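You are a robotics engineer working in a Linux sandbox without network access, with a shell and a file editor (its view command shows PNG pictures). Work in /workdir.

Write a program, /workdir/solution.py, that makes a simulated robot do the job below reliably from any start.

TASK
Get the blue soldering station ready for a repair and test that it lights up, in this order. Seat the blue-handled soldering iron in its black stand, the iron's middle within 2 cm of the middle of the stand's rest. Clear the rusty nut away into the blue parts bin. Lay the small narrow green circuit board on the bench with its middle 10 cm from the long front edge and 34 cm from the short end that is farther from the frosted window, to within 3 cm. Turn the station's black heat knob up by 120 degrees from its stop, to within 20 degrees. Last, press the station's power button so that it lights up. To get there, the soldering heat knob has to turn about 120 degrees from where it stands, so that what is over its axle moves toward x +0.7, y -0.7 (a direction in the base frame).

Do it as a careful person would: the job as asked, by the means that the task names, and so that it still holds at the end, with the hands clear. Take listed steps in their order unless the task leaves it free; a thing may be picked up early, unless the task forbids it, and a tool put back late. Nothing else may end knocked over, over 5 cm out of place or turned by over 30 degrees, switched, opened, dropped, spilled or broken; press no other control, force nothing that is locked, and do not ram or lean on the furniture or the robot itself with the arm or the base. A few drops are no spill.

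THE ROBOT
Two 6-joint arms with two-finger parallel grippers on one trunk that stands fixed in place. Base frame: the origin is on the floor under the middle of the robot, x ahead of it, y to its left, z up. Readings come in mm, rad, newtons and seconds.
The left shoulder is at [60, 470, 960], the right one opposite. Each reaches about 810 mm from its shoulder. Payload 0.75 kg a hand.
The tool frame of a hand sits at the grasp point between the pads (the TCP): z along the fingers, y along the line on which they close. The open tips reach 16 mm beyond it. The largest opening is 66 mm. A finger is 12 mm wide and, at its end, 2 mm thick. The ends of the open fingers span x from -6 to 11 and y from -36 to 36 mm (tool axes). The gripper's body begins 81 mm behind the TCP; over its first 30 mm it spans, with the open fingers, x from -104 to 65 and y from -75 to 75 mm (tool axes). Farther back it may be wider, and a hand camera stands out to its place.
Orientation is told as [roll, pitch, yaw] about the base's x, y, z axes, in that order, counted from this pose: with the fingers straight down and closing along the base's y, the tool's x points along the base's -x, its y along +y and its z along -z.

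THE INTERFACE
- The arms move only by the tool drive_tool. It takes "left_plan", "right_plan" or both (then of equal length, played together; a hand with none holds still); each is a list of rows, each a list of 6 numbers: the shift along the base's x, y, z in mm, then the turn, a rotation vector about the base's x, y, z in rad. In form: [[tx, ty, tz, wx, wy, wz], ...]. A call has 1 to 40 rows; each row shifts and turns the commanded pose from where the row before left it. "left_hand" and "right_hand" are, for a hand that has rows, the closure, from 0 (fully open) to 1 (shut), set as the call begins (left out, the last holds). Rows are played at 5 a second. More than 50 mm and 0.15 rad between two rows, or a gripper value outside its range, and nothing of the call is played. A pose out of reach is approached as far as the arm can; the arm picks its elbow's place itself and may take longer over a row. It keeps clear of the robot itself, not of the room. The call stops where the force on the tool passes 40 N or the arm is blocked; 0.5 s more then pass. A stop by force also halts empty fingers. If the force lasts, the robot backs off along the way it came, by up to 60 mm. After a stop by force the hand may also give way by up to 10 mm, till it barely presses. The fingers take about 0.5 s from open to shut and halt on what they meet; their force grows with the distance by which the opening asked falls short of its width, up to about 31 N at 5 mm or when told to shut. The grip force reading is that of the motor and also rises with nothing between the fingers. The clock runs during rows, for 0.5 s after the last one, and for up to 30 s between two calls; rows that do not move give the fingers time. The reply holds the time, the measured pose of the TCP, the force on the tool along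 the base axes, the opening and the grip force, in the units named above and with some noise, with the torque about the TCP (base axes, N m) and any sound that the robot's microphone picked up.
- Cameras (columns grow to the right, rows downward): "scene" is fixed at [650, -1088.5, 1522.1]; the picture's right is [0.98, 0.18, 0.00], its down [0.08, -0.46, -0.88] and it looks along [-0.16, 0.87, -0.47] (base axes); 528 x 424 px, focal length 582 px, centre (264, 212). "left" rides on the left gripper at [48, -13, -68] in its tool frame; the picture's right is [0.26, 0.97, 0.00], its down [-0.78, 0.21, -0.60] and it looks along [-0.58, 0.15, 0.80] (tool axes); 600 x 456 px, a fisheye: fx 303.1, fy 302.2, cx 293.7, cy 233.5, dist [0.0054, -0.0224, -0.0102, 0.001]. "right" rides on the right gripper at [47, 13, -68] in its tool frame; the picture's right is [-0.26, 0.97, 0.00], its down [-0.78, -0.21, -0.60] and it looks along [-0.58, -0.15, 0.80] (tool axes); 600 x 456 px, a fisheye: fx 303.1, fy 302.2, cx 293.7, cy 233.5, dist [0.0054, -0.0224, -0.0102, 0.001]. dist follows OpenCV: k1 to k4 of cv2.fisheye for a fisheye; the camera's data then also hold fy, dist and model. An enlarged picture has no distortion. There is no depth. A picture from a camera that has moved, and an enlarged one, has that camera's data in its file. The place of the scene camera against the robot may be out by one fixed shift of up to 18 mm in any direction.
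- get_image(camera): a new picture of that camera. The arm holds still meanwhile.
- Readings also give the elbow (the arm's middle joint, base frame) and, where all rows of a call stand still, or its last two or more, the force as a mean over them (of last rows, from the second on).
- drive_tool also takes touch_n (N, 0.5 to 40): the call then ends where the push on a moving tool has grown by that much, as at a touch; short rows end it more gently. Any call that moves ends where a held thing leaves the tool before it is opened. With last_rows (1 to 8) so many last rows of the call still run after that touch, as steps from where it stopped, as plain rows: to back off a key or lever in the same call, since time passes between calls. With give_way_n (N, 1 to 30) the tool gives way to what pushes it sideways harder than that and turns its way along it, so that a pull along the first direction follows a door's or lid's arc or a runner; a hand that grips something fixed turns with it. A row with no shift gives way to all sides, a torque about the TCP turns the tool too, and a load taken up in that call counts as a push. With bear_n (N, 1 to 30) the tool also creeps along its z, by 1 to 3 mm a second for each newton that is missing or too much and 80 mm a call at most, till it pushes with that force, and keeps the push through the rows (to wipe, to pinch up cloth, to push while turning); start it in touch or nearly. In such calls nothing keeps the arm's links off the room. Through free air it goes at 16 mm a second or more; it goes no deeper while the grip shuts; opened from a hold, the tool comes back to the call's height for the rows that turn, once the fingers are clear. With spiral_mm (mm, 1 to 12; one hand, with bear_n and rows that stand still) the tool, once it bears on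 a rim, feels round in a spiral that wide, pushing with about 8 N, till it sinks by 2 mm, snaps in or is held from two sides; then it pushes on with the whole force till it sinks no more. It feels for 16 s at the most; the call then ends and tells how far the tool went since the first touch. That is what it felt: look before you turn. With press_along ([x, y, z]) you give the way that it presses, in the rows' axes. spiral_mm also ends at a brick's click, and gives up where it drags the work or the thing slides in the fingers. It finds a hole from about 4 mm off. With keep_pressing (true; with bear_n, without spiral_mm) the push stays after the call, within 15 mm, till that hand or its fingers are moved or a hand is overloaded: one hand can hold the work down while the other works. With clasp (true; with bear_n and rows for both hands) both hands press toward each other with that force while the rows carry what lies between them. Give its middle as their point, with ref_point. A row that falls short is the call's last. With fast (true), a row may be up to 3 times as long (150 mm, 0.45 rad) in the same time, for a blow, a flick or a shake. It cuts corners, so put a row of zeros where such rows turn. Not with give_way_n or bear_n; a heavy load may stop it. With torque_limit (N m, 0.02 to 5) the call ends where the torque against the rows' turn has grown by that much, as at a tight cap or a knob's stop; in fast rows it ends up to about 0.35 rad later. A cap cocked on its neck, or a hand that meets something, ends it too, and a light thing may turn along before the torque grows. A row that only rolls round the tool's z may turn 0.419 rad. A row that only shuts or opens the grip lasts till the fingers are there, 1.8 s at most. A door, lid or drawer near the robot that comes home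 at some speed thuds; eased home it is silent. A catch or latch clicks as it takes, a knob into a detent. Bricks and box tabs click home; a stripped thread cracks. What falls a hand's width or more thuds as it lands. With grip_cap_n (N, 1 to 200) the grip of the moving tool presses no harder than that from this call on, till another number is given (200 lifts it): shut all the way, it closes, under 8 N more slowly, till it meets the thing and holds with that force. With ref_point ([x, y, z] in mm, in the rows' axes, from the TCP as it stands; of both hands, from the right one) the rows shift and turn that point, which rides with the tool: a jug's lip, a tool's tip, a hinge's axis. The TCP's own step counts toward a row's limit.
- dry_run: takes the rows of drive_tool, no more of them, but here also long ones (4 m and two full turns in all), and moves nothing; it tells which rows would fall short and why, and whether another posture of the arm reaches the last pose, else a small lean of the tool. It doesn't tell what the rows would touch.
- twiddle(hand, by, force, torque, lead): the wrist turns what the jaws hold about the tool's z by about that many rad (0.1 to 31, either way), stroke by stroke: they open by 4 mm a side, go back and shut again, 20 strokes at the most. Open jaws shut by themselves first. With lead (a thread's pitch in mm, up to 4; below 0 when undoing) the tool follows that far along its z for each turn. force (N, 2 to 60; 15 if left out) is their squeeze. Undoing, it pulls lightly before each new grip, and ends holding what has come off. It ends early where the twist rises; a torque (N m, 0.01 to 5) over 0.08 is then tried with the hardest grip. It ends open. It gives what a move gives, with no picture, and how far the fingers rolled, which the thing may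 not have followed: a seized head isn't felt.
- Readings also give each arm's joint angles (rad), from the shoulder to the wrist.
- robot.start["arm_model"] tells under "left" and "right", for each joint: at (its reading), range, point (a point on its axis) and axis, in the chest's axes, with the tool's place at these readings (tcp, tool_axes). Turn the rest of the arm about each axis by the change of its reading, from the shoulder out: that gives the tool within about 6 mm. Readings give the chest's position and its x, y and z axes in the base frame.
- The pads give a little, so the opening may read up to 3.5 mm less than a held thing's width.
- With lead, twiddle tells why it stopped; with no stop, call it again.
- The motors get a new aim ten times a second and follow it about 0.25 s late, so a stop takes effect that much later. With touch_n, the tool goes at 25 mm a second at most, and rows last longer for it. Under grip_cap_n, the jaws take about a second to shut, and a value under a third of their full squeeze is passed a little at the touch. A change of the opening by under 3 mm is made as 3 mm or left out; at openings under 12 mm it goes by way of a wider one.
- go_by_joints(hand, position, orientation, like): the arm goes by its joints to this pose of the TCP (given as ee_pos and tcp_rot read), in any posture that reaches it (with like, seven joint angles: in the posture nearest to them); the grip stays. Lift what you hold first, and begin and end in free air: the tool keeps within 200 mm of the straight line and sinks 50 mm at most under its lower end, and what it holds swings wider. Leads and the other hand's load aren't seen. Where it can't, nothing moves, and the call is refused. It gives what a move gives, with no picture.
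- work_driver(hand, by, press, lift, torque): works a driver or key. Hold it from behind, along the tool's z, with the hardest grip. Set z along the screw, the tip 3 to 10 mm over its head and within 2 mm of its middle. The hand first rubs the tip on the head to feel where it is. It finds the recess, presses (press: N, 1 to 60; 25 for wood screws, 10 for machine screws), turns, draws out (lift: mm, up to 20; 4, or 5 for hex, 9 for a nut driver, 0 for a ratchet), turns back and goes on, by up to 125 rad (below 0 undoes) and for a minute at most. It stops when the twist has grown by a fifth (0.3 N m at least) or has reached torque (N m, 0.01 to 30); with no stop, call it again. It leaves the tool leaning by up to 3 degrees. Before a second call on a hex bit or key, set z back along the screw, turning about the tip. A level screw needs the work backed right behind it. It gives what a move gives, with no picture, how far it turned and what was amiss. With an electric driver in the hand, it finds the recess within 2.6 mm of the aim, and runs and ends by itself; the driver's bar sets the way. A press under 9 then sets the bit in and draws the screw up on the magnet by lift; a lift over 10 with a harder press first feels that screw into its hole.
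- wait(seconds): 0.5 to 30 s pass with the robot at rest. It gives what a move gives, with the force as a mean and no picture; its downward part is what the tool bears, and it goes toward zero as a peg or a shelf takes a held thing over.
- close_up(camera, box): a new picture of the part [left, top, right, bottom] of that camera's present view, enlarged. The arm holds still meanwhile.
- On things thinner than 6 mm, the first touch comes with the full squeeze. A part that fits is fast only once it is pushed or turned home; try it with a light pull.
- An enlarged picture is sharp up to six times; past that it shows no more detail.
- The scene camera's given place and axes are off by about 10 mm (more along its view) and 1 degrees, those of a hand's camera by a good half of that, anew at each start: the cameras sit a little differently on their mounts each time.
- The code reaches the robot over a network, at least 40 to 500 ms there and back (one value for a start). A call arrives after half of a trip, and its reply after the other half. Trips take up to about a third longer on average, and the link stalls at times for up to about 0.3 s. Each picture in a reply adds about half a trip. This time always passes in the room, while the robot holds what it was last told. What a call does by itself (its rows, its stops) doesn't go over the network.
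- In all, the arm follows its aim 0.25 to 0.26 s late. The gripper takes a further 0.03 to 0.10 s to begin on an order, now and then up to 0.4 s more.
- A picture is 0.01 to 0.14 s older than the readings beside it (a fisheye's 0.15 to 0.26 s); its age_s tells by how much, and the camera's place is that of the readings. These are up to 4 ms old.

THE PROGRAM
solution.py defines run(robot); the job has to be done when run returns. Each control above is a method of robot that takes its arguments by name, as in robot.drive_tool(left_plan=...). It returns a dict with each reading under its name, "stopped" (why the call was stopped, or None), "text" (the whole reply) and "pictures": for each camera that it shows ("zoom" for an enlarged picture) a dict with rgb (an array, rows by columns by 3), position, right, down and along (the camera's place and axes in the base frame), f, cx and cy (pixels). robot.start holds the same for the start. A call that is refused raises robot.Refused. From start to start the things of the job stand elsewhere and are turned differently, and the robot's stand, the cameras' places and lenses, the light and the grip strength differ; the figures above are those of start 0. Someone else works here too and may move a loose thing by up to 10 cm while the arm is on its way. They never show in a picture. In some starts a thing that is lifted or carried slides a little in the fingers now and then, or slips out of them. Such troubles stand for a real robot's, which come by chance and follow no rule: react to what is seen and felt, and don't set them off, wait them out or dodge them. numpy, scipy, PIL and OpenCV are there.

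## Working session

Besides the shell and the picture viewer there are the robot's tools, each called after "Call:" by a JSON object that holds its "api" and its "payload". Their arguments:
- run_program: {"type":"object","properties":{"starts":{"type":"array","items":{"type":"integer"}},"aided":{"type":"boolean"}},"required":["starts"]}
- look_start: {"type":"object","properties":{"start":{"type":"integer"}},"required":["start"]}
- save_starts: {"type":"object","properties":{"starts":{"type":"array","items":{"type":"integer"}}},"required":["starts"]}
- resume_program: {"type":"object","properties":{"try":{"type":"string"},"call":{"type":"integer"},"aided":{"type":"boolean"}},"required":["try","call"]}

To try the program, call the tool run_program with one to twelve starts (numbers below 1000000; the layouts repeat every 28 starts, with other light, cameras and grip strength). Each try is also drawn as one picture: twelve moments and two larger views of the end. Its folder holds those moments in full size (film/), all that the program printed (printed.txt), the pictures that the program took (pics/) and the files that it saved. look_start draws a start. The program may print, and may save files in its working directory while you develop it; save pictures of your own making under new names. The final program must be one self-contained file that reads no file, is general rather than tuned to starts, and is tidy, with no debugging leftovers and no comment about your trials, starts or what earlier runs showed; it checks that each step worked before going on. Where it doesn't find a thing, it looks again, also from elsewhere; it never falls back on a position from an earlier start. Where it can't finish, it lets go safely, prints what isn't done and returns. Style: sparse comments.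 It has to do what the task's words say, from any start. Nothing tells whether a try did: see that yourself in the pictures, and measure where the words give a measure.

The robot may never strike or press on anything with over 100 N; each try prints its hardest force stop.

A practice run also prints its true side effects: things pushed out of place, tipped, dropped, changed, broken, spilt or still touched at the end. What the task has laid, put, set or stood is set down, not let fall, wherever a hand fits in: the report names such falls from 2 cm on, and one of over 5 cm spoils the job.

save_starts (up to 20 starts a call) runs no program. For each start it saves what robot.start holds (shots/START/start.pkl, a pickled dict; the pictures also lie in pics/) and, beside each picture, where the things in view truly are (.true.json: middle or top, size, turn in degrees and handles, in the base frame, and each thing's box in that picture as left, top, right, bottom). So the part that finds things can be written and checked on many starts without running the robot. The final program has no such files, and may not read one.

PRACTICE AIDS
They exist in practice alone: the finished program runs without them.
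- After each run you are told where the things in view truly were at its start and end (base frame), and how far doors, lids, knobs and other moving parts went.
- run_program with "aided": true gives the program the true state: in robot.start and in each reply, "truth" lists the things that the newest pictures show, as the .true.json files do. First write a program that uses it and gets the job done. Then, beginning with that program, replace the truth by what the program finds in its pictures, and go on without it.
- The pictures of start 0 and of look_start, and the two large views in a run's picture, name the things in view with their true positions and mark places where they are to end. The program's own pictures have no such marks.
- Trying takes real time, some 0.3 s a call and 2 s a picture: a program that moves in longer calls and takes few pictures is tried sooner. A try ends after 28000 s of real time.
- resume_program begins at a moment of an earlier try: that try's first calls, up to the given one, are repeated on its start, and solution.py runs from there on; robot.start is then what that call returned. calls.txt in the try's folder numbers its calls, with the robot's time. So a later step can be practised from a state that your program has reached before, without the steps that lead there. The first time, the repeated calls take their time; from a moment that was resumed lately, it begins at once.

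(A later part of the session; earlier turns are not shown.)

```bash
cd /workdir && cat src/e_cell.py
```

```text
# ---------------------------------------------------------------- the workplace

NAMES = {IRON: "iron", STAND: "stand", NUT: "nut", BOARD: "circuit board", BIN: "bin", STATION: "station"}
# The height at which a thing is sought in the plan view, and the least quality of a fit that counts.
SOUGHT = {IRON: (11, 0.4), STAND: (8, 0.6), NUT: (6, 0.35), BOARD: (7, 0.5), BIN: (50, 0.55), STATION: (95, 0.5)}
# Places to look from, in rounds: how far before the station, to its left and over the bench, and the hand's turn.
SURVEY = [[(235, -60, 195, 0), (130, 30, 180, 0), (240, 150, 190, 0), (170, 235, 180, 0.25)],
          [(290, 220, 220, -0.4), (280, 40, 220, 0.4)], [(200, -120, 200, 0.5), (200, 80, 170, -0.5)]]
# Bench places from which every part of the lead shows at least three times: along, deep, the hand's turn in degrees, height.
SCAN = [(200, 0, 70, 200), (20, 0, 90, 200), (80, 100, 110, 200), (200, 150, 130, 250), (200, 200, 50, 200), (20, 200, 50, 200)]
MISLEADING = {IRON: (STATION, BIN), STAND: (IRON,), NUT: (STAND,), BOARD: (IRON, NUT)}
FORMS = {NUT: (NUT, NUT_ON_EDGE), BOARD: (BOARD, BOARD_UPTURNED)}


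class Way:
    """A pose of the hand, the opening for it, and the offset from which it is approached in a straight line."""

    def __init__(self, cost, p, R, gap, back, swing=(0, 0, 0)):
        self.cost, self.p, self.R, self.gap, self.back, self.swing = cost, p, R, gap, back, np.array(swing, float)

    def at(self, share):
        return self.p + share * self.back, Rotation.from_rotvec(share * self.swing).as_matrix() @ self.R

    def follow(self, old, new):
        """Keep the pose relative to a thing that turns out to stand elsewhere."""
        alike = [new.R @ rz(2 * np.pi * k / new.shape.sides) @ old.R.T for k in range(new.shape.sides)]
        swing = max(alike, key=np.trace)
        self.p, self.R = new.p + swing @ (self.p - old.p), swing @ self.R

    def allow_for(self, old, new):
        """Keep the load's pose although it turns out to lie differently in the hand."""
        goal = old.held_by(self.p, self.R)
        self.R = goal.R @ new.R.T
        self.p = goal.p - self.R @ new.p


def strain(q):
    return 15 * max(0, 0.85 - q[2]) + 20 * max(0, q[4] - 2.05) + 10 * max(0, 0.5 - q[4])


class Workplace:
    """What is known of the bench, and how the arms get about on it."""

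    def __init__(self, robot):
        self.robot = robot
        self.left, self.right = Arm(robot, "left"), Arm(robot, "right")
        self.things, self.views, self.lead = {}, [], None
        self.corner = self.axes = self.grain = self.home = None
        self.loose, self.missing, self.working = [BIN, STAND, IRON, NUT, BOARD], [], self.right

    def spot(self, along, deep, high=0.0):
        return self.corner + self.axes @ [along, deep, high]

    def heading(self, degrees):
        """A direction counted from the bench's front edge."""
        return bearing(self.axes[:, 0]) + np.radians(degrees)

    def vantage(self, arm, point, heading, height=180):
        """The most upright hand that looks at this point of the bench from that height."""
        point = np.array([*point[:2], TOP])
        outward = unit((point - SHOULDER[arm.side]) * [1, 1, 0])
        for bend, swing, tilt in itertools.product((0.75, 0.45), (0, 0.4, -0.4), degrees(0, 48, 3)):
            R = turn(np.cross(outward, UP), tilt) @ hand_rot(heading + swing)
            q = arm.solve(point - R @ [-20, 0, height / np.cos(tilt)], R)
            if q is not None and q[2] > bend and q[4] < 2.1 and (arm.load is None or abs(q[5] - arm.q[5]) < 2):
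                return q
        raise Trouble("a place to look from is out of reach")

    def sight_station(self, arm):
        """Look round from high up till the station shows."""
        shots = []
        for x, y, heading in ((350, -200, 45), (350, -200, 10), (350, -200, 80), (420, -280, 45), (330, -100, 25)):
            arm.jump(np.array([x, y, 1170.0]), hand_rot(np.radians(heading)))
            shots.append(arm.snap())
            arm.camera.learn_tint([shot[0] for shot in shots])
            station = search(STATION, [arm.view(shots[-1])], lambda X: True, SOUGHT[STATION][0])
            if station and station.quality > SOUGHT[STATION][1]:
                return station, shots[-1]
        raise Trouble("the station is not in sight")

    def survey(self):
        """Map the bench's grain and find its edges, with more pictures if the first ones do not do."""
        arm = self.right
        station, *shots = self.sight_station(arm)
        facing = bearing(station.R[:, 0])
        for places in SURVEY:
            for out, aside, high, swing in places:
                arm.follow(arm.glide(arm.q, self.vantage(arm, station.world([-out, aside, 0]), facing + swing, high)))
                shots.append(arm.snap())
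            if not arm.calibrate(shots):
                continue
            self.views, n = [arm.view(shot) for shot in shots], len(shots)
            shared = np.kron(np.ones((n, n)), offset_doubt(arm.side, arm.read, 0.05, 3))
            if align(self.views, shared + np.eye(6 * n) * 0.004**2, (25, 8, 4))[1] < 0.4:
                continue
            station = fit(station, self.views)
            if bench := find_bench(self.views, station):
                break
        else:
            raise Trouble("the bench cannot be made out")
        arm.offset, arm.doubt, arm.checked_at = self.views[-1].offset, np.eye(6) * 0.003**2, arm.read
        self.grain, self.things[STATION], (self.corner, self.axes) = merge_grain(self.views), station, bench
        for shape in self.loose:
            self.find(shape, self.views)

    def wake_left(self):
        """Calibrate the left camera and find its place on the bench's map."""
        arm = self.left
        self.hand_over(arm)
        arm.jump(np.array([350, 250, 1170.0]), hand_rot(-np.pi / 4))
        shots = [arm.snap()]
        for place, swing, high in (((30, 230), 0, 205), ((70, 110), 15, 180), ((110, 170), -25, 190), ((60, 60), 45, 210)):
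            arm.follow(arm.glide(arm.q, self.vantage(arm, self.spot(*place), self.heading(swing), high)))
            shots.append(arm.snap())
            if len(shots) > 2 and arm.calibrate(shots):
                views = [view for view in map(arm.view, shots[:0:-1]) if self.locate(arm, view)]
                if len(views) > 1:
                    self.views += views
                    return
        raise Trouble("the left camera does not know the bench")

    def locate(self, arm, view):
        moved = np.linalg.norm(view.q - arm.checked_at)
        doubt = arm.doubt + offset_doubt(arm.side, view.q, 0.003 + 0.012 * moved, 0.7 + 2.5 * moved)
        known = np.trace(arm.doubt) < 0.04**2
        for reaches in [(10, 4)] * int(known) + [(45, 12, 4)]:
            view.place(arm.offset)
            new_doubt, agreed = align([view], doubt, reaches, self.grain)
            if agreed > 0.4:
                arm.offset, arm.doubt, arm.checked_at = view.offset, new_doubt, view.q
                return True
        view.place(arm.offset)
        return False

    def look(self, arm):
        view = arm.view(arm.snap())
        self.locate(arm, view)
        if arm.load is not None:
            self.check_load(arm, view)
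            view = without(view, [arm.load.held_by(*arm.pose)])
        self.views.append(view)
        return view

    def check_load(self, arm, view):
        """See how far the load has slid or swung between the pads; one picture does not tell how deep it lies."""
        (p, R), shape = arm.pose, arm.load.shape
        guess = arm.load.held_by(p, R)
        moves = [[*R[:, 0], 0, 0, 0], [*np.cross(R[:, 1], guess.p - p) / 50, *R[:, 1] / 50]]
        thing, still = (fit(guess, [self.apart(view, shape)], moves[:1 if shape.kind is NUT else 2], step) for step in (4.0, 0.0))
        if thing.quality > SOUGHT[shape.kind][1] and thing.seen > 0.3 and thing.score > 1.04 * still.score:
            arm.load = Thing(shape, (thing.p - p) @ R, R.T @ thing.R, quality=thing.quality)

    def apart(self, view, shape):
        """The view without the things that could pass for this one, or that lie on it."""
        return without(view, [self.things[other] for other in MISLEADING.get(shape, ()) if other in self.things])

    def find(self, shape, views, reach=160, forms=None):
        """Update a thing that stands on the bench, within reach of its last place, from these views; whether it was seen."""
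        height, least = SOUGHT[shape]
        old, deepest = self.things.get(shape), 520 if shape is BIN else 380
        views = [self.apart(view, shape) for view in views]
        others = [self.things[other] for other in (STATION, BIN) if other in self.things and other is not shape]

        def allowed(X):
            at = (X - self.corner) @ self.axes
            inside = (at[..., 0] > -10) & (at[..., 0] < 600) & (at[..., 1] > -10) & (at[..., 1] < deepest)
            near = np.any([np.linalg.norm(X - view.p, axis=-1) < 360 + 2 * shape.radius for view in views], 0)
            if old:
                near &= np.linalg.norm((X - old.p)[..., :2], axis=-1) < reach
            return inside & near & ~np.any([np.all([hidden_by(t, view.p, X) for view in views], 0) for t in others], 0)

        if shape is IRON and old and self.home and np.linalg.norm(old.p - self.things[STAND].p) < 110:
            thing = fit_raised(old, self.things[STAND], views)
            raised = thing.p[2] > TOP + 17
            if raised and thing.quality > 0.6 and thing.seen > 0.3:
                self.things[IRON] = thing
                return True
            if raised and len(views) == 1:
                return False
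        for form in forms or FORMS.get(shape, [shape]):
            guess = old and Thing(form, [*old.p[:2], TOP + form.height], rz(bearing(old.R[:, 0])))
            thing = guess and fit(guess, views)
            still = old and np.linalg.norm(thing.p - guess.p) < 8
            found = [thing] if old and thing.seen > (0.12 if still else 0.5) else []
            if not found or not still or thing.quality < least + 0.15:
                thing = search(form, views, allowed, height)
                found += [thing] if thing and thing.seen > 0.5 and allowed(thing.p) else []
            if shape in (STAND, IRON) and self.home:
                found = [thing if thing.R[:, 0] @ old.R[:, 0] > 0 else reverse(thing, views) for thing in found]
            if found := [thing for thing in found if thing.quality > least]:
                thing = max(found, key=lambda thing: thing.score)
                self.things[shape] = headed(thing, views) if shape is IRON and not self.home else thing
                return True
        return False

    def hunt(self, arm, shape):
        """Look for a thing from more and more places."""
        views, facing = [], bearing(-arm.pose[1][:, 0]) if arm.load else self.heading(90 if arm is self.right else 0)
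        places = [self.things[shape].p + rz(facing) @ [0, s * (40 + 0.65 * shape.radius), 0] for s in (-1, 1) if shape in self.things]
        places += [self.spot(*place)
                   for place in ((100, 60), (100, 190), (300, 50), (280, 190), (450, 120))[:5 if arm is self.right else 2]]
        for place, swing in zip(places, itertools.cycle((0.2, -0.2))):
            self.travel(arm, self.vantage(arm, place, facing + swing))
            views.append(self.look(arm))
            if self.find(shape, views[-2:], 160 if len(views) < 3 else np.inf):
                return
        # On its edge the board shows so faintly that it takes all of these views.
        if shape is not BOARD or not self.find(shape, views, forms=[BOARD_ON_EDGE]):
            raise Trouble(f"the {NAMES[shape]} is not in sight")

    def scan(self, keep=False):
        """Look over the bench afresh, and trace the lead."""
        arm, self.views = self.right, self.views if keep else []
        arm.set_gap(OPEN)
        for along, deep, swing, high in SCAN:
            self.travel(arm, self.vantage(arm, self.spot(along, deep), self.heading(swing), high), floor=140)
            self.look(arm)
        self.missing = [shape for shape in self.loose if not self.find(shape, self.views)]
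        X = trace_lead(self.views, self.corner, self.axes, list(self.things.values()))
        X = X[distance_to(self.things[STATION], X, [((0, -70, -30), (300, 55, 200))]) > 0]
        if NUT in self.loose and NUT not in self.missing:
            X = skirting(X, self.things[NUT])
        if IRON not in self.missing:
            X = np.concatenate([X, self.things[IRON].world(np.outer(np.arange(-125, -102, 4), [1, 0, 0]))])
        self.lead = cKDTree(X) if len(X) else None

    def make_sure(self, *shapes):
        for shape in shapes:
            if shape in self.missing:
                self.hunt(self.right, shape)

    def near_lead(self, thing):
        """How near to a thing the lead passes, seen from above."""
        if self.lead is None:
            return np.inf
        return distance_to(thing, self.lead.data * [1, 1, 0] + thing.p[2] * UP).min()

    def snare(self, p, R, gap):
        """From 0 to 1, how surely the lead runs between the fingers, so that the closed hand would carry it off."""
        if self.lead is None:
            return 0
        X, width = (self.lead.data - p) @ R, np.where(self.lead.data[:, 2] < TOP + 9, 10, 14)
        between = (np.abs(X[:, 1]) < gap / 2 + 3) & (X[:, 2] > -75) & (X[:, 2] < 20)
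        return min(1, (width - np.abs(X[:, 0] - 4.5))[between].max(initial=0) / 6)

    def shove(self, start, end):
        """How far fingers that go this way over the bench would push the lead before them."""
        X, low = np.linspace(start, end, 16), self.lead.data[self.lead.data[:, 2] < TOP + 45]
        distance = np.linalg.norm((X[:, None] - low)[..., :2], axis=-1).min(1, initial=50)
        hit = distance < min(distance[0] - 2, 14)
        return np.linalg.norm(end - X[hit.argmax()]) * hit.any()

    def balls(self, arm, path, gap):
        balls = hand_balls(arm.side, round(gap))
        if arm.load is not None:
            held = np.concatenate([padded(low, high, min(high - low) / 2) for low, high in arm.load.shape.solids])
            balls = np.concatenate([balls, np.c_[arm.load.world(held[:, :3]), held[:, 3]]])
        links = [chain(arm.side, q) for q in path]
        X = np.array([np.concatenate([p + balls[:, :3] @ R.T, np.linspace(wrist, elbow, 7)]) for elbow, wrist, p, R in links])
        return X, np.r_[balls[:, 3], [35] * 7], len(hand_balls(arm.side, round(gap)))

    def clearance(self, arm, path, gap, skip=(), rests_on=(), floor=None):
        """For each pose, the least distance to solid things, and that to the lead."""
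        X, radius, own = self.balls(arm, path, gap)
        height = X[..., 2] - radius - TOP
        bulky = radius > 7.5
        bulky[own:-7] = False
        solid = height[:, bulky].min(1)
        far_end = np.maximum(490 - (X - self.corner) @ self.axes[:, 0] - radius, height - 50)
        solid = np.minimum(solid, far_end[:, bulky].min(1))
        for shape, thing in self.things.items():
            if shape not in skip and (arm.load is None or shape is not arm.load.shape.kind):
                distance = distance_to(thing, X, thing.shape.solids[int(shape is floor):]) - radius
                solid = np.minimum(solid, (distance[:, :own] if shape in rests_on else distance).min(1))
        lead = np.full(len(X), 30.0)
        if self.lead is not None and (arm.load is None or arm.load.shape not in (IRON, STAND)):
            lead = np.minimum(lead, (self.lead.query(X, distance_upper_bound=65)[0] - radius).min(1))
        return solid, lead

    def crowding(self, arm, path, gap, **contacts):
        solid, lead = (distance.min() for distance in self.clearance(arm, path, gap, **contacts))
        return max(0, 14 - solid) ** 2 / 10 + 40 * (solid < 0) + 1.3 * max(0, 9 - lead)

    def best_way(self, arm, ways, **contacts):
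        """The cheapest of the ways, counting in the arm's strain and what the hand would come near."""
        ranked, best = [], None
        for way in ways:
            q = arm.solve(way.p, way.R)
            if q is not None:
                way.cost += strain(q) + (40 * self.snare(way.p, way.R, way.gap) if arm.load is None else 0)
                ranked.append((way, q))
        for way, q in sorted(ranked, key=lambda pair: pair[0].cost):
            if best and way.cost >= best.cost:
                break
            path = [arm.solve(*way.at(share)) for share in np.linspace(0, 1, 2 + int(np.linalg.norm(way.back) / 13))]
            if any(q is None for q in path) or best and way.cost + self.crowding(arm, [q], way.gap, **contacts) >= best.cost:
                continue
            way.cost += max(self.crowding(arm, path, way.gap, **contacts), self.crowding(arm, [q], min(way.gap, 20), **contacts))
            best = way if not best or way.cost < best.cost else best
        return best

    def park(self, arm):
        self.travel(arm, nearest(arm.side, SHOULDER[arm.side] * [1, 0.9, 1] + [290, 0, 185], hand_rot(0)), floor=140)

    def hand_over(self, arm):
        """Take the other hand out of this one's way."""
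        if self.working is not arm:
            self.park(self.working)
            self.working = arm

    def travel(self, arm, goal, within=np.inf, floor=0):
        """Go to these joint angles, swinging up from the shoulder no higher than the way requires."""

        def raised(q, level):
            for _ in range(3):
                X, radius, _ = self.balls(arm, [q], arm.gap)
                lack = TOP + level - (X[0, :, 2] - radius).min()
                q = q - [0, max(lack, 0) / np.hypot(*(X[0, 0] - SHOULDER[arm.side])[:2]), 0, 0, 0, 0]
            return q

        self.hand_over(arm)
        for _ in range(1 if arm.load else 3):
            start, routes = arm.q, []
            for level in [level for level in (12, 35, 60, 85, 110, 140, 170, 200) if level >= floor]:
                middle = [raised(q, level) for q in [start] + arm.glide(start, goal)]
                path = arm.glide(start, middle[0], 15) + middle + arm.glide(middle[-1], goal, 15)
                solid, lead = self.clearance(arm, path, arm.gap)
                lack = max(0, min(16, solid[0] - 1, solid[-1] - 1) - solid.min()) * 3
                lack += max(0, min(12, lead[0] - 1, lead[-1] - 1) - lead.min())
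                routes.append((lack + level / 100, path))
                if lack == 0:
                    break
            path = min(routes, key=lambda route: route[0])[1]
            stopped = arm.follow(self.sloped(arm, path) if arm.load and arm.load.shape is BOARD else path, within)
            if not stopped or self.lost(arm):
                return
        raise Trouble(f"the {arm.side} arm is held up: {stopped}")

    def sloped(self, arm, path):
        """The path, coming down as soon as the way is clear, so that a load that slips does not fall far."""
        for k in range(len(path) // 2, len(path) - 1):
            slope = arm.glide(path[k], path[-1], 20)
            if np.min(self.clearance(arm, slope, arm.gap)) > 20:
                return path[:k + 1] + slope
        return path

    def approach(self, arm, way):
        self.travel(arm, nearest(arm.side, *way.at(1)), within=5)

    def lost(self, arm):
        return arm.load is not None and (arm.gap < 4.5 and arm.load.shape is not STAND or arm.squeeze < 5)

    def straight(self, arm, *poses, step=8, **options):
        path, start = [], arm.pose
        for pose in poses:
            path += arm.line(start, pose, step) or arm.glide(path[-1] if path else arm.q, nearest(arm.side, *pose), step)
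            start = pose
        return arm.follow(path, **options)
```

```bash
cd /workdir && sed -n 1,330p src/f_job.py
```

```text
# ---------------------------------------------------------------- the job

# How the iron sits: its middle from the rest's, and its dip. The handle lies in the rear V, and the shaft in the
# front one or, where the lead weighs it down, the tail on the stand's foot.
LEVEL, LEANING = ((3, 0, 5), np.radians(6)), ((-6, 0, 14.5), np.radians(-19))
WIDTHS = {IRON: (13, 25), STAND: (0.3, 9), NUT: (8, 29), BOARD: (4.5, 23)}
BOARD_PLACE = (340, 100)
# Within this distance of the seated iron's tail, the lead is likely to come down on a thing.
EXPOSED = {NUT: 50, BOARD: 150}
KNOB, BUTTON = np.array([-16.4, -26, 0]), np.array([-4.8, 34, 0])
# The pointer's angle from straight up, clockwise, when the knob is at its stop.
STOP, HEAT = np.radians(-120), np.radians(120)


def lean(R):
    return (np.degrees(np.arccos(min(1, -R[2, 2]))) / 15) ** 2


def winds(arm, first, second):
    """Whether the wrist would take the long way round from one pose to the other, and so wind up the iron's lead."""
    return abs(nearest(arm.side, *first)[5] - nearest(arm.side, *second)[5]) > 3.6


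def grip_ways(point, R, gaps, reach, floor):
    """Ways to straddle a point: with the tips past it by a depth in reach, and by floor or more over the bench."""
    for extra, gap in gaps:
        drop = max(-(R[2] @ [x, y, 0]) for x in (-5, 5) for y in (-gap / 2 - 1, gap / 2 + 1))
        depth = min(reach[1], (point[2] - TOP - floor - drop) / -R[2, 2])
        if depth >= reach[0]:
            yield Way(extra + lean(R) + (reach[1] - depth) / 2, point - R @ [4.5, 0, 16 - depth], R, gap, -45 * R[:, 2])


class Job(Workplace):
    def __init__(self, robot):
        super().__init__(robot)
        self.nose, self.seat, self.seated, self.laid = None, LEVEL, None, False

    def poised(self, arm, way, askew=0.2):
        """Whether the arm is near the start of the way, and can reach its end."""
        shift, angle = span(arm.pose, way.at(1))
        return shift < 14 and angle < askew and all(arm.solve(*way.at(share)) is not None for share in (0, 0.5, 1))

    def pick(self, arm, shape, plan, dearest=np.inf):
        """Take a thing by a way that is cheap enough, looking at it afresh from just above; whether it is held."""
        if shape not in self.things:
            self.hunt(arm, shape)
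        for attempt in range(8):
            planned = self.things[shape]
            way = plan(planned)
            if way is None or way.cost > dearest:
                return False
            if abs(arm.gap - way.gap) > 3:
                arm.set_gap(way.gap)
            self.approach(arm, way)
            if not self.find(shape, [self.look(arm)]):
                self.hunt(arm, shape)
                if np.linalg.norm(self.things[shape].p - planned.p) > 10:
                    continue
                self.approach(arm, way)
                self.look(arm)
            thing = self.things[shape]
            way.follow(planned, thing)
            if thing.shape is not planned.shape or not self.poised(arm, way, 0.2 + 0.05 * attempt):
                continue
            self.straight(arm, way.at(0.4), within=2.5)
            self.straight(arm, way.at(0), step=5, within=4, tries=2)
            arm.set_gap(0)
            p, R = arm.pose
            if WIDTHS[shape][0] < arm.gap < WIDTHS[shape][1]:
                thing = self.on_edge(thing) if shape is BOARD and arm.gap < 8 else thing
                arm.load = Thing(thing.shape, (thing.p - p) @ R + [0, (p - way.p) @ R[:, 1], 0], R.T @ thing.R)
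                return True
            self.withdraw(arm, way.gap)
            self.hunt(arm, shape)
        return False

    def on_edge(self, board):
        """The board as it stands on its edge, with y out of the green face, which looks less red than the other."""
        board = Thing(BOARD_ON_EDGE, [*board.p[:2], TOP + BOARD_ON_EDGE.height], board.R)
        X = board.world(box(np.linspace(-35, 35, 15), (-4, 0, 4), (-5, 0, 5)))
        redness = sum(unit(view.p - board.p) * view.sample(view.red * view.seen, X).mean() for view in self.views[-8:])
        return Thing(BOARD_ON_EDGE, board.p, board.R @ rz(np.pi * (redness @ board.R[:, 1] > 0)))

    def let_go(self, arm, gap):
        if arm.load is not None:
            self.things[arm.load.shape.kind], arm.load = arm.load.held_by(*arm.pose), None
        arm.set_gap(gap)

    def draw_back(self, arm):
        p, R = arm.pose
        self.straight(arm, (p - 45 * R[:, 2], R))

    def withdraw(self, arm, gap):
        self.let_go(arm, gap)
        self.draw_back(arm)

    def overhang(self, thing):
        """The drawback of coming near the bench's edges."""
        inside = ((thing.world([thing.shape.middle, *thing.shape.corners]) - self.corner) @ self.axes)[:, :2]
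        return 20 * max(0, 12 + thing.shape.footprint[2] - inside[0].min()) + max(0, -inside.min()) / 8

    def slide(self, arm, drawback, lengths, yaws=(0,)):
        """Slide the gripped thing over the bench to the place with the least drawback, and let go of it."""
        (p, R), ways = arm.pose, []
        start = arm.load.held_by(p, R)
        for angle, length, yaw in itertools.product(degrees(0, 340, 20), lengths, yaws):
            moved = Thing(start.shape, start.p + rz(angle) @ [length, 0, 0], rz(yaw) @ start.R)
            end = moved.p + rz(yaw) @ (p - start.p)
            cost = drawback(moved) + self.overhang(moved) + length / 10 + 10 * abs(yaw)
            ways.append(Way(cost, end, rz(yaw) @ R, 30, 0.7 * (p - end), (0, 0, -0.7 * yaw)))
        if way := self.best_way(arm, ways):
            self.straight(arm, way.at(0), step=6, within=4, tries=2)
        self.withdraw(arm, arm.gap + 18)

    def lower(self, arm, way):
        """Go down the way till the load rests."""
        self.straight(arm, way.at(0.45), within=2.5)
        self.straight(arm, way.at(-0.035), step=4, within=3, tries=2)

    def set_down(self, arm, drawback=lambda thing: 0):
        """Put the load on the free spot nearby that has the least drawback; whether it got there without slipping out."""
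        if self.lost(arm):
            self.let_go(arm, OPEN)
            return False
        (p, R), shape, ways = arm.pose, arm.load.shape, []
        start = arm.load.held_by(p, R)
        # A board on its edge is set down leaning, so that it comes to lie with its green face up.
        tilt, gap = (turn(start.R[:, 0], 0.6), 24) if shape is BOARD_ON_EDGE else (np.eye(3), 36)
        for along, deep, yaw in itertools.product(range(35, 420, 25), range(35, 260, 25), (0, -0.5, 0.5)):
            swing = rz(yaw) @ tilt
            moved = Thing(shape, self.spot(along, deep, shape.height), swing @ start.R)
            cost = drawback(moved) + self.overhang(moved) + np.linalg.norm(moved.p - start.p) / 25 + 4 * abs(yaw)
            ways.append(Way(cost, moved.p + swing @ (p - start.p), swing @ R, gap, 30 * UP))
        ways = [way for way in ways if not winds(arm, (p, R), way.at(0))]
        way = self.best_way(arm, ways) or Way(0, p + (TOP + shape.height - start.p[2]) * UP, R, gap, 30 * UP)
        self.approach(arm, way)
        if held := not self.lost(arm):
            self.locate(arm, arm.view(arm.snap()))
            self.lower(arm, way)
        self.withdraw(arm, way.gap)
        return held

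    def stays(self, shape, view):
        """Whether a thing shows just where it is known to be."""
        thing = fit(self.things[shape], [view])
        return thing.quality > 0.85 and thing.seen > 0.1 and np.linalg.norm(thing.p - self.things[shape].p) < 13

    def carry(self, arm, target, plan):
        """Bring the load over its place, or else be rid of it. Where the hand hides the target, it looks from beside it."""
        with contextlib.suppress(Trouble):
            for _ in range(8):
                load, way = arm.load, plan(arm.load)
                if way is None:
                    break
                self.approach(arm, way)
                if self.lost(arm):
                    break
                view = self.look(arm)
                way.allow_for(load, arm.load)
                if target is STAND or target and not self.stays(target, view):
                    planned = self.things[target]
                    self.hunt(arm, target)
                    target = target if np.linalg.norm(self.things[target].p - planned.p) > 30 else None
                elif self.poised(arm, way):
                    return way
        self.set_down(arm)
        return None

    def lying(self, stand):
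        """The stand's axes, turned to the way that the iron is to point."""
        return stand.R @ rz(np.pi * (stand.R[:, 0] @ self.nose < 0))

    def cramp(self, stand):
        """By how much a seated iron and the start of its lead lack room beside the bin and before the station."""
        X = stand.p + np.outer(np.linspace(-105, 115, 23), self.lying(stand)[:, 0])
        room = [distance_to(self.things[STATION], X, [((-20, -65, -26), (150, 65, 69))])]
        room += [distance_to(self.things[BIN], X, [BIN.bounds])] if BIN in self.things else []
        return max(0, 45 - np.min(room))

    def strayed(self, stand):
        return max(np.linalg.norm(stand.world(X) - self.home.world(X)) for X in (0 * UP, STAND.middle))

    def stand_way(self, stand):
        ways = []
        for plate, flip, pitch, roll in itertools.product((-29, 26), (-1, 1), degrees(-40, 40, 8), degrees(-30, 30, 6)):
            R = stand.R @ ry(roll) @ rz(flip * np.pi / 2) @ ry(pitch) @ DOWN
            for way in grip_ways(stand.world([plate, 0, -5]), R, ((0, 26),), (6, 10), 11):
                way.cost += 12 * abs(roll) + (plate < 0)
                ways.append(way)
        return self.best_way(self.right, ways, skip=(STAND,))

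    def seat_way(self, load):
        """How to lower an iron that lies so in the hand onto the rest; if it comes in askew, it swings between the pads."""
        arm, stand, ways = self.right, self.things[STAND], []
        lying, (middle, dip), in_hand = self.lying(stand), self.seat, load is arm.load
        for roll, miss in itertools.product(degrees(-60, 60, 10), degrees(-24, 24, 8) if in_hand else [0]):
            R = lying @ ry(dip + miss) @ rx(roll) @ load.R.T
            way = Way(lean(R) + 200 * miss**2, stand.p + lying @ middle - R @ load.p, R, 36, 45 * UP)
            if -R[2, 2] > 0.7 and not (in_hand and winds(arm, arm.pose, way.at(0))):
                ways.append(way)
        held, arm.load = arm.load, load
        way = self.best_way(arm, ways, rests_on=(STAND,))
        arm.load = held
        return way

    def iron_way(self, iron):
        ways, seats = [], [np.inf]
        for flip, pitch, along in itertools.product((0, np.pi), degrees(-36, 36, 12), (-10, -3, -17)):
            rel = ry(pitch) @ rz(flip) @ DOWN
            seat = self.seat_way(Thing(IRON, [4.5, 0, 7] - along * rel[0], rel.T))
            for roll in degrees(-40, 40, 5) if seat else ():
                for way in grip_ways(iron.world([along, 0, 0]), iron.R @ rx(roll) @ rel, ((0, 50), (1, 42), (2.5, 35)), (4, 10), -1):
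                    way.cost += seat.cost + abs(along + 10) / 10 + 60 * winds(self.right, way.at(0), seat.at(0))
                    ways.append(way)
            seats += [seat.cost] if seat else []
        for way in ways:
            way.cost -= min(seats)
        return self.best_way(self.right, ways, skip=(IRON,))

    def drag_way(self, iron):
        """Any grip of the handle, even a shallow one with a finger on the bench."""
        ways = []
        for flip, pitch, roll, along in itertools.product((0, np.pi), degrees(-36, 36, 12), degrees(-48, 48, 4), (-10, -35, -60, -80)):
            R = iron.R @ rx(roll) @ ry(pitch) @ rz(flip) @ DOWN
            for way in grip_ways(iron.world([along, 0, 0]), R, ((0, 36), (2, 30)), (4, 10), -5):
                way.cost += 10 * abs(roll) + abs(along + 35) / 15
                ways.append(way)
        return self.best_way(self.right, ways, skip=(IRON,))

    def awkward(self, arm, thing):
        """The drawback of a place that is far from the arm's shoulder, near other things or near the board's place."""
        room = [distance_to(other, thing.p) for shape, other in self.things.items() if shape is not thing.shape.kind]
        room.append(np.linalg.norm(thing.p - self.spot(*BOARD_PLACE)) - 40)
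        return max(0, np.hypot(*(thing.p - SHOULDER[arm.side])[:2]) - 610) / 2.5 + max(0, 60 - min(room)) / 2

    def from_tail(self, thing, reach=150):
        """How far a thing lies from under the seated iron's tail and the start of its lead."""
        stand = self.things[STAND]
        X = stand.p + np.outer(np.linspace(-reach, -40, 12), self.lying(stand)[:, 0])
        return distance_to(thing, X * [1, 1, 0] + thing.p[2] * UP).min()

    def snared(self, arm):
        """Whether lifting the gripped thing would take the lead along."""
        thing = arm.load.held_by(*arm.pose)
        caught = arm.gap > 24 and self.near_lead(thing) < 10 if thing.shape.kind is NUT else self.near_lead(thing) < -1.5
        return caught or self.snare(*arm.pose, arm.gap + 10) > 0.5

    def stow(self, arm):
        """Put the gripped nut or board where its taker gets at it freely; whether it got there.

        From under the lead it is drawn out along the bench."""
        taker, arrived = self.left if arm.load.shape.kind is NUT else self.right, True

        def drawback(thing):
            cost = self.awkward(taker, thing) + max(0, 30 - self.near_lead(thing)) + max(0, 60 - self.from_tail(thing))
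            if self.seated is None:
                cost += max(0, EXPOSED[thing.shape.kind] + 20 - self.from_tail(thing)) / 4
            if self.seated is None and taker is self.right:
                # The slack of the lead will go toward the bench's near end.
                cost += max(0, 260 - (thing.p - self.corner) @ self.axes[:, 0]) / 8
            return cost

        def strain_on_lead(thing):
            end, port = p + thing.p - start.p, self.things[STATION].p
            return self.shove(p, end) + caught * max(0, np.linalg.norm(end - port) - np.linalg.norm(p - port))

        if self.snared(arm):
            (p, R), start = arm.pose, arm.load.held_by(*arm.pose)
            caught = self.snare(p, R, arm.gap + 10)
            self.slide(arm, lambda thing: (drawback(thing) + strain_on_lead(thing)) / 2, (30, 45) if caught > 0.5 else (30, 45, 65))
        else:
            self.draw_back(arm)
            arrived = self.set_down(arm, drawback)
        self.review()
        return arrived

    def nut_taker(self, favour):
        """The arm that gets at the nut best, with that much favour for the left one, and its plan."""
        left, right = (getattr(self.nut_way(arm, self.things[NUT]), "cost", np.inf) for arm in (self.left, self.right))
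        arm = self.left if left - favour < right else self.right
        return arm, functools.partial(self.nut_way, arm)

    def move_aside(self, shape, dearest=np.inf):
        """Stow the nut or the board if it is cheap enough to grip, and again if it slips out on the way."""
        for limit in (dearest, np.inf, np.inf):
            arm, plan = self.nut_taker(0) if shape is NUT else (self.right, self.board_way)
            if not self.pick(arm, shape, plan, limit) or self.stow(arm):
                return

    def look_round(self, arm, point, swings):
        self.views = []
        for swing in swings:
            facing = self.heading((90 if arm is self.right else 0) + swing)
            self.travel(arm, self.vantage(arm, point + rz(facing) @ [0, -2 * swing, 0], facing))
            self.look(arm)
        return self.views

    def iron_offset(self):
        """How far the iron's middle is from that of the rest."""
        self.scan()
        self.make_sure(STAND, IRON)
        return np.linalg.norm(self.things[IRON].p - self.things[STAND].p)

    def board_offset(self):
        self.make_sure(BOARD)
        board = self.things[BOARD]
        return np.inf if board.shape is BOARD_ON_EDGE else np.linalg.norm((board.p - self.spot(*BOARD_PLACE))[:2])

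    def review(self):
        """Look over the bench, and put the iron and the board back if they have left their places."""
        limit = np.inf if self.seated is None else max(19.3, self.seated + 3)
        if self.iron_offset() > limit and self.iron_offset() > limit:
            self.seat_iron()
        if self.laid and self.board_offset() > 27:
            self.lay_board()

    def make_room(self):
        arm = self.right
        self.scan(keep=True)
        self.make_sure(*self.loose)
        # Pointing away from the station and the way it lies, the iron bends its lead least.
        self.nose = self.axes @ [1, -0.8, 0]
        self.nose = self.lying(self.things[STAND])[:, 0]
        self.home = self.things[STAND]
        if np.linalg.norm(self.home.p - 120 * self.nose - self.things[STATION].world([-10, 0, 0])) < 65:
            # Its lead would hang over the controls.
            self.nose = -self.nose
        if self.cramp(self.home) > 27 and self.pick(arm, STAND, self.stand_way):
```

```bash
cd /workdir && sed -n 330,650p src/f_job.py
```

```text
        if self.cramp(self.home) > 27 and self.pick(arm, STAND, self.stand_way):
            self.slide(arm, lambda stand: self.cramp(stand) + 10 * max(0, self.strayed(stand) - 34), (16, 25, 33), degrees(-18, 18, 6))
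            self.review()
        for shape in (BOARD, NUT):
            thing = self.things[shape]
            hemmed_in = max(0, 60 - distance_to(self.things[BIN], thing.p))
            if self.from_tail(thing, 115) < 12:
                self.move_aside(shape)
            elif self.from_tail(thing) < EXPOSED[shape] + hemmed_in and (shape is NUT or self.near_lead(thing) > 5):
                self.move_aside(shape, 22)

    def seat_iron(self):
        arm, tipped = self.right, 0
        for attempt in range(11):
            self.seat = LEANING if tipped in (2, 4, 6) else LEVEL
            may_drag = attempt < 2 and np.linalg.norm(self.things[IRON].p - self.things[STAND].p) > 100
            if not self.pick(arm, IRON, self.iron_way, 40 if may_drag else np.inf):
                if not self.pick(arm, IRON, self.drag_way):
                    break
                self.slide(arm, lambda iron: self.awkward(arm, iron), (40, 70, 100))
                self.iron_offset()
                continue
            snared, self.lead = self.snare(*arm.pose, arm.gap + 10) > 0.5, None
            if tipped % 2 and not snared:
                self.free_lead()
            if way := self.carry(arm, STAND, self.seat_way):
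                self.lower(arm, way)
                if self.seat is LEVEL:
                    # With its flange against the front V, the iron's weight is well ahead of the rear one.
                    push = (11 if self.strayed(self.things[STAND]) < 38 else 6) * self.lying(self.things[STAND])[:, 0]
                    self.straight(arm, (way.at(-0.035)[0] + push, way.R), step=2)
                self.withdraw(arm, way.gap)
            offset = self.iron_offset()
            if way and offset < (17 if self.things[IRON].p[2] - self.things[STAND].p[2] < 11 or tipped > 1 else 15) + 0.4 * tipped:
                self.seated = offset
                return
            tipped += offset < 40
        raise Trouble("the iron does not stay in its stand")

    def free_lead(self):
        """Hold the iron high, so that its lead comes off whatever it has caught on."""
        with contextlib.suppress(Trouble):
            self.travel(self.right, self.vantage(self.right, self.spot(220, 110), bearing(-self.right.pose[1][:, 0]), 220))

    def uncover_board(self):
        """This may stir the lead and with it the iron, so it comes before the nut goes into the bin."""
        for _ in range(3):
            if self.near_lead(self.things[BOARD]) < 0:
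                self.move_aside(BOARD)

    def nut_way(self, arm, nut):
        """The hand is located by the bench's grain, so its camera had best look inward."""
        ways, flats, inward = [], np.arange(nut.shape.sides) * 2 * np.pi / nut.shape.sides, unit(self.spot(300, 150) - nut.p)
        for flat, skew, pitch, roll in itertools.product(flats, degrees(-15, 15, 15), degrees(-40, 40, 8), degrees(-16, 16, 8)):
            R = nut.R @ rz(flat + skew) @ rx(roll) @ ry(pitch) @ DOWN
            for way in grip_ways(nut.p, R, ((0, 46), (1, 39), (2.5, 33)), (2, 8), -2):
                way.cost += abs(skew) * 6 + abs(roll) * 8 + 1 + R[:, 0] @ inward
                ways.append(way)
        return self.best_way(arm, ways, skip=(NUT,))

    def bin_way(self, load):
        """The hand just fits into the bin with its rail along it, if it leans outward and swings in on the way down."""
        arm, bin_, ways = self.left, self.things[BIN], []
        across = bin_.R[:, 1] * np.sign(bin_.R[:, 1] @ (bin_.p - SHOULDER[arm.side]))
        along = np.cross(UP, across)
        lowest = np.concatenate([load.world(load.shape.corners), box((0, 9.5), (-17, 17), (16, 16))])
        for tilt, roll, (drop, dear) in itertools.product(degrees(0, 42, 6), degrees(-10, 10, 10), ((0, 0), (11, 4), (20, 45))):
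            R = rz(bearing(across)) @ rx(roll) @ hand_rot(0, tilt)
            high = TOP + 4 + drop - (lowest @ R[2]).min()
            for out, aside, (swing, drift) in itertools.product(np.arange(-4, 51, 9), (-20, 0, 20),
                                                                ((0, 0), (0.12, 0), (0.24, 0), (0.24, 15))):
                p = bin_.p + out * across + aside * along - R @ load.p
                cost = lean(R) / 2 + abs(aside) / 40 + swing + dear
                ways.append(Way(cost, np.array([*p[:2], high]), R, 32, (150 - drop) * UP + drift * across, -swing * along))
        return self.best_way(arm, ways, floor=BIN)

    def shows_nut(self, view):
        """Whether a small dark lump that is not blue lies on the bin's floor."""
        X = self.things[BIN].world(np.dstack(np.meshgrid(np.arange(-112, 113), np.arange(-72, 73), [-53])))
        seen, blueness = view.sample(view.seen, X), view.sample(view.blue - view.red, X)
        if seen.sum() < 1500 or np.median(blueness[seen]) < 0.5:
            return False
        lumps = morph(seen & (blueness < 0.55 * np.median(blueness[seen])), cv2.MORPH_OPEN, 9)
        _, label, sizes, _ = cv2.connectedComponentsWithStats(lumps.astype(np.uint8))
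        return any(area > 120 and max(width, height) < 60 and np.median(view.sample(view.light, X[label == k])) < -0.7
                   for k, (_, _, width, height, area) in enumerate(sizes))

    def drop_nut(self, arm):
        """Release the held nut on the bin's floor; whether it is then seen there."""
        way, binned = self.carry(arm, BIN, self.bin_way), False
        if way:
            for share in (0.75, 0.45, 0.15):
                self.straight(arm, way.at(share), step=10, within=3)
            self.straight(arm, way.at(0), step=5, within=3, tries=2)
            self.let_go(arm, way.gap)
            for share in (0.15, 0.45, 0.75, 1):
                self.straight(arm, way.at(share), step=10, within=4)
                binned = binned or self.shows_nut(arm.view(arm.snap()))
        for swing in (60, -60):
            if not binned:
                arm.set_gap(OPEN)
                self.travel(arm, self.vantage(arm, self.things[BIN].p + 30 * self.axes[:, 0], self.heading(swing), 210))
                binned = self.shows_nut(self.look(arm))
        return binned

    def bin_nut(self):
        baffled = None
        for attempt in range(8):
            arm, plan = self.nut_taker({None: 22 + 5 * attempt, self.left: -100, self.right: 100}[baffled])
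            baffled = None if self.pick(arm, NUT, plan) else arm
            if baffled:
                continue
            if arm is self.right or attempt < 4 and self.snared(arm):
                self.stow(arm)
                continue
            self.draw_back(arm)
            seen = self.drop_nut(arm)
            if not seen:
                self.review()
            if seen or distance_to(self.things[BIN], self.things[NUT].p, [BIN.bounds]) < 0:
                self.loose.remove(NUT)
                del self.things[NUT]
                return
        raise Trouble("the nut does not get into the bin")

    def board_way(self, board):
        arm, ways = self.right, []
        for flip, pitch in itertools.product((0, np.pi), degrees(-42, 42, 7)):
            rel = rz(flip) @ ry(pitch) @ DOWN
            lays = [arm.solve(self.spot(*BOARD_PLACE, 10), rz(yaw) @ rel) for yaw in degrees(0, 330, 30)]
            lay = min([strain(q) for q in lays if q is not None], default=60)
            for along, roll in itertools.product((0, -12, 12, -24, 24), degrees(-12, 12, 6)):
                for way in grip_ways(board.world([along, 0, 2.5]), board.R @ rx(roll) @ rel, ((0, 44), (1, 37), (2.5, 31)), (3, 8), -2):
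                    way.cost += lay + abs(along) / 10 + abs(roll) * 20
                    ways.append(way)
        return self.best_way(arm, ways, skip=(BOARD,))

    def lay_way(self, load):
        arm, ways = self.right, []
        for yaw, du, dv in itertools.product(degrees(0, 345, 15), (0, -12, 12), (0, -12, 12)):
            R = rz(yaw) @ load.R.T
            p = self.spot(BOARD_PLACE[0] + du, BOARD_PLACE[1] + dv, BOARD.height)
            twist = abs(nearest(arm.side, p, R)[5] - arm.q[5])
            cost = np.hypot(du, dv) / 2 + twist + max(0, 20 - self.near_lead(Thing(BOARD, p, rz(yaw))))
            ways.append(Way(cost, p - R @ load.p, R, 34, 30 * UP))
        return self.best_way(arm, ways)

    def lay_board(self):
        arm, self.laid = self.right, False
        for attempt in range(7):
            if not self.pick(arm, BOARD, self.board_way):
                break
            if attempt < 3 and self.snared(arm) or arm.load.shape is BOARD_ON_EDGE:
                self.stow(arm)
                continue
            self.draw_back(arm)
            if way := self.carry(arm, None, self.lay_way):
                self.lower(arm, way)
                self.withdraw(arm, way.gap)
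            self.review()
            if way and self.board_offset() < 21:
                self.laid = True
                return
        raise Trouble("the circuit board does not get to its place")

    def panel_pose(self, point, rise, side, roll=0.0):
        """The hand with the middle of its tips at a point of the station, coming from above by rise."""
        station = self.things[STATION]
        R = station.R @ rx(roll) @ rz(side) @ hand_rot(0, np.pi / 2 - rise)
        return station.world(point) - R @ [4.5, 0, 16], R

    def knob_pose(self, rise, roll):
        return self.panel_pose([-3.5 - 5 * np.sin(rise), KNOB[1], 0] + rx(roll) @ [0, 0, -1.5], rise, 0, roll)

    def stroke_way(self, wanted):
        """The rise and the first and last roll of the longest free stroke, up to the wanted turn."""
        arm, best, rolls = self.right, None, degrees(-60, 60, 2.5)
        for rise in degrees(21, 60, 3):
            poses = [self.knob_pose(rise, roll) for roll in rolls]
            path = [arm.solve(*pose) for pose in poses]
            cost = np.full(len(rolls), np.inf)
            for k, q in enumerate(path):
                if q is not None and arm.solve(poses[k][0] - 45 * poses[k][1][:, 2], poses[k][1]) is not None:
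                    cost[k] = strain(q) + self.crowding(arm, [q], 34, skip=(STATION,))
            for a, b in itertools.combinations(range(len(rolls)), 2):
                swept = min(rolls[b] - rolls[a], abs(wanted))
                total = cost[a:b + 1].max() + 3 * abs(wanted) / swept
                if total < (best[0] if best else 60):
                    best = total, rise, *(rolls[a], rolls[a] + swept)[::int(np.sign(wanted))]
        if best is None:
            raise Trouble("the knob cannot be reached")
        way = Way(best[0], *self.knob_pose(*best[1:3]), 34, None)
        way.back, way.stroke = -45 * way.R[:, 2], best[1:]
        return way

    def face_panel(self, arm, way):
        """Go to the start of the way and measure the panel from there. Returns the view, or None if the panel does not fit it."""
        self.approach(arm, way)
        view, station = self.look(arm), self.things[STATION]
        moves = [[*axis, 0, 0, 0] for axis in station.R.T] + [[0, 0, 0, 0, 0, 0.01]]
        panel = fit(Thing(PANEL, station.p, station.R), [view], moves, 4.0)
        if panel.quality > 0.5 and abs(panel.p[2] - TOP - PANEL.height) < 6:
            self.things[STATION] = Thing(STATION, panel.p, panel.R)
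            return view
        self.find(STATION, self.look_round(arm, station.world([-70, 0, 0]), (-20, 10)))
        return None

    def pointer(self, view):
        """The angle of the knob's white line from straight up, clockwise; None if it does not show."""
        angles, radii = degrees(-180, 179, 1), np.arange(3, 9, 0.75)
        rays = np.stack([0 * angles, -np.sin(angles), np.cos(angles)], -1)
        px = view.pixel(self.things[STATION].world(KNOB + radii[:, None, None] * rays)).astype(np.float32)
        line = cv2.remap(view.light, px, None, cv2.INTER_LINEAR).mean(0)
        line = np.convolve(np.tile(line - np.median(line), 3), np.ones(21) / 21, "same")[len(angles):-len(angles)]
        return angles[line.argmax()] if line.max() > 0.4 else None

    def glimpse_way(self, rise, side):
        p, R = self.panel_pose(KNOB, rise, side)
        return self.best_way(self.right, [Way(back / 20, p - back * R[:, 2], R, 34, -5 * R[:, 2]) for back in (30, 50, 70)])

    def read_knob(self, arm, way):
        """The pointer's angle, seen from the start of the way or, where the lead hangs before it, from elsewhere."""
        others = itertools.starmap(self.glimpse_way, ((0.5, 0), (1.1, 0), (0.7, 0.35), (0.7, -0.35)))
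        for way in itertools.chain([way], (other for other in others if other and other.cost < 25)):
            view = self.face_panel(arm, way)
            if view and (angle := self.pointer(view)) is not None:
                return angle
        return None

    def turn_knob(self):
        arm, wanted = self.right, HEAT
        arm.set_gap(34)
        for _ in range(14):
            angle = self.read_knob(arm, self.stroke_way(wanted))
            wanted = wanted if angle is None else STOP + HEAT - angle
            if abs(wanted) < np.radians(6):
                return
            way = self.stroke_way(wanted)
            if not self.poised(arm, way):
                if not self.face_panel(arm, way):
                    continue
                way = self.stroke_way(wanted)
            rise, first, last = way.stroke
            self.straight(arm, way.at(0.5), within=2.5)
            self.straight(arm, way.at(0), step=5, within=2.5, tries=2)
            arm.set_gap(0)
            if 14 < arm.gap < 25:
                rolls = np.linspace(first, last, 2 + int(abs(last - first) / 0.05))[1:]
                arm.follow([nearest(arm.side, *self.knob_pose(rise, roll)) for roll in rolls])
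                wanted -= 0.8 * (last - first)
            self.withdraw(arm, 34)
        raise Trouble("the heat knob does not get to its mark")

    def press_way(self):
        arm, ways = self.right, []
        for rise, side, roll in itertools.product(degrees(24, 48, 3), degrees(-20, 20, 10), degrees(-30, 30, 15)):
            p, R = self.panel_pose(BUTTON + [-5 * np.sin(rise), 0, 0] + rx(roll) @ [0, 0, -4], rise, side, roll)
            pushed = arm.solve(p + 10 * self.things[STATION].R[:, 0], R)
            if pushed is not None:
                ways.append(Way(4 * rise + 6 * abs(side) + abs(roll) + 2 * strain(pushed), p, R, 0, -45 * R[:, 2]))
        way = self.best_way(arm, ways, skip=(STATION,))
        if way is None:
            raise Trouble("the power button cannot be reached")
        return way

    def lit(self, view):
        """Whether red digits glow in the display."""
        X = self.things[STATION].world(box([0], *(np.linspace(low + 3, high - 3, 40) for low, high in DISPLAY)))
        glowing = view.sample((view.red > 0.1) & (view.light > -1) & view.seen, X)
        return glowing.sum() > 0.1 * view.sample(view.seen, X).sum() + 10

    def switch_on(self):
        arm = self.right
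        for _ in range(8):
            arm.set_gap(50)
            view = self.face_panel(arm, self.press_way())
            if view is None:
                continue
            if self.lit(view):
                return
            way, inward = self.press_way(), self.things[STATION].R[:, 0]
            arm.set_gap(0)
            self.straight(arm, (way.p - 10 * inward, way.R), within=2)
            clicks = arm.clicks
            # The station slides easily, so the push creeps on only till the button clicks.
            for push in np.arange(-5, 6, 1.5):
                self.straight(arm, (way.p + push * inward, way.R), step=2, within=3.5 if push < -2 else np.inf, tries=2)
                if arm.clicks > clicks:
                    break
            self.straight(arm, (way.p - 15 * inward, way.R))
        raise Trouble("the station does not light up")

    def clear_off(self):
        """Set down whatever the hand still holds, and take the hand away."""
        if self.working.load is not None:
            with contextlib.suppress(Trouble):
                self.set_down(self.working)
        if self.corner is not None:
            self.park(self.working)


def run(robot):
    job = Job(robot)
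    steps = [("iron in its stand", [job.survey, job.wake_left, job.make_room, job.seat_iron]),
             ("nut in the bin", [job.uncover_board, job.bin_nut, job.review]),
             ("circuit board in its place", [job.lay_board]),
             ("heat knob turned up", [job.turn_knob, job.review]),
             ("station switched on", [job.switch_on, job.review])]
    try:
        while steps:
            for action in steps[0][1]:
                action()
            steps.pop(0)
    except Exception as trouble:
        print(f"Stopped: {trouble}. Not done: {', '.join(name for name, _ in steps)}.")
    try:
        job.clear_off()
    except Exception as trouble:
        print(f"The hand is not clear: {trouble}.")
```

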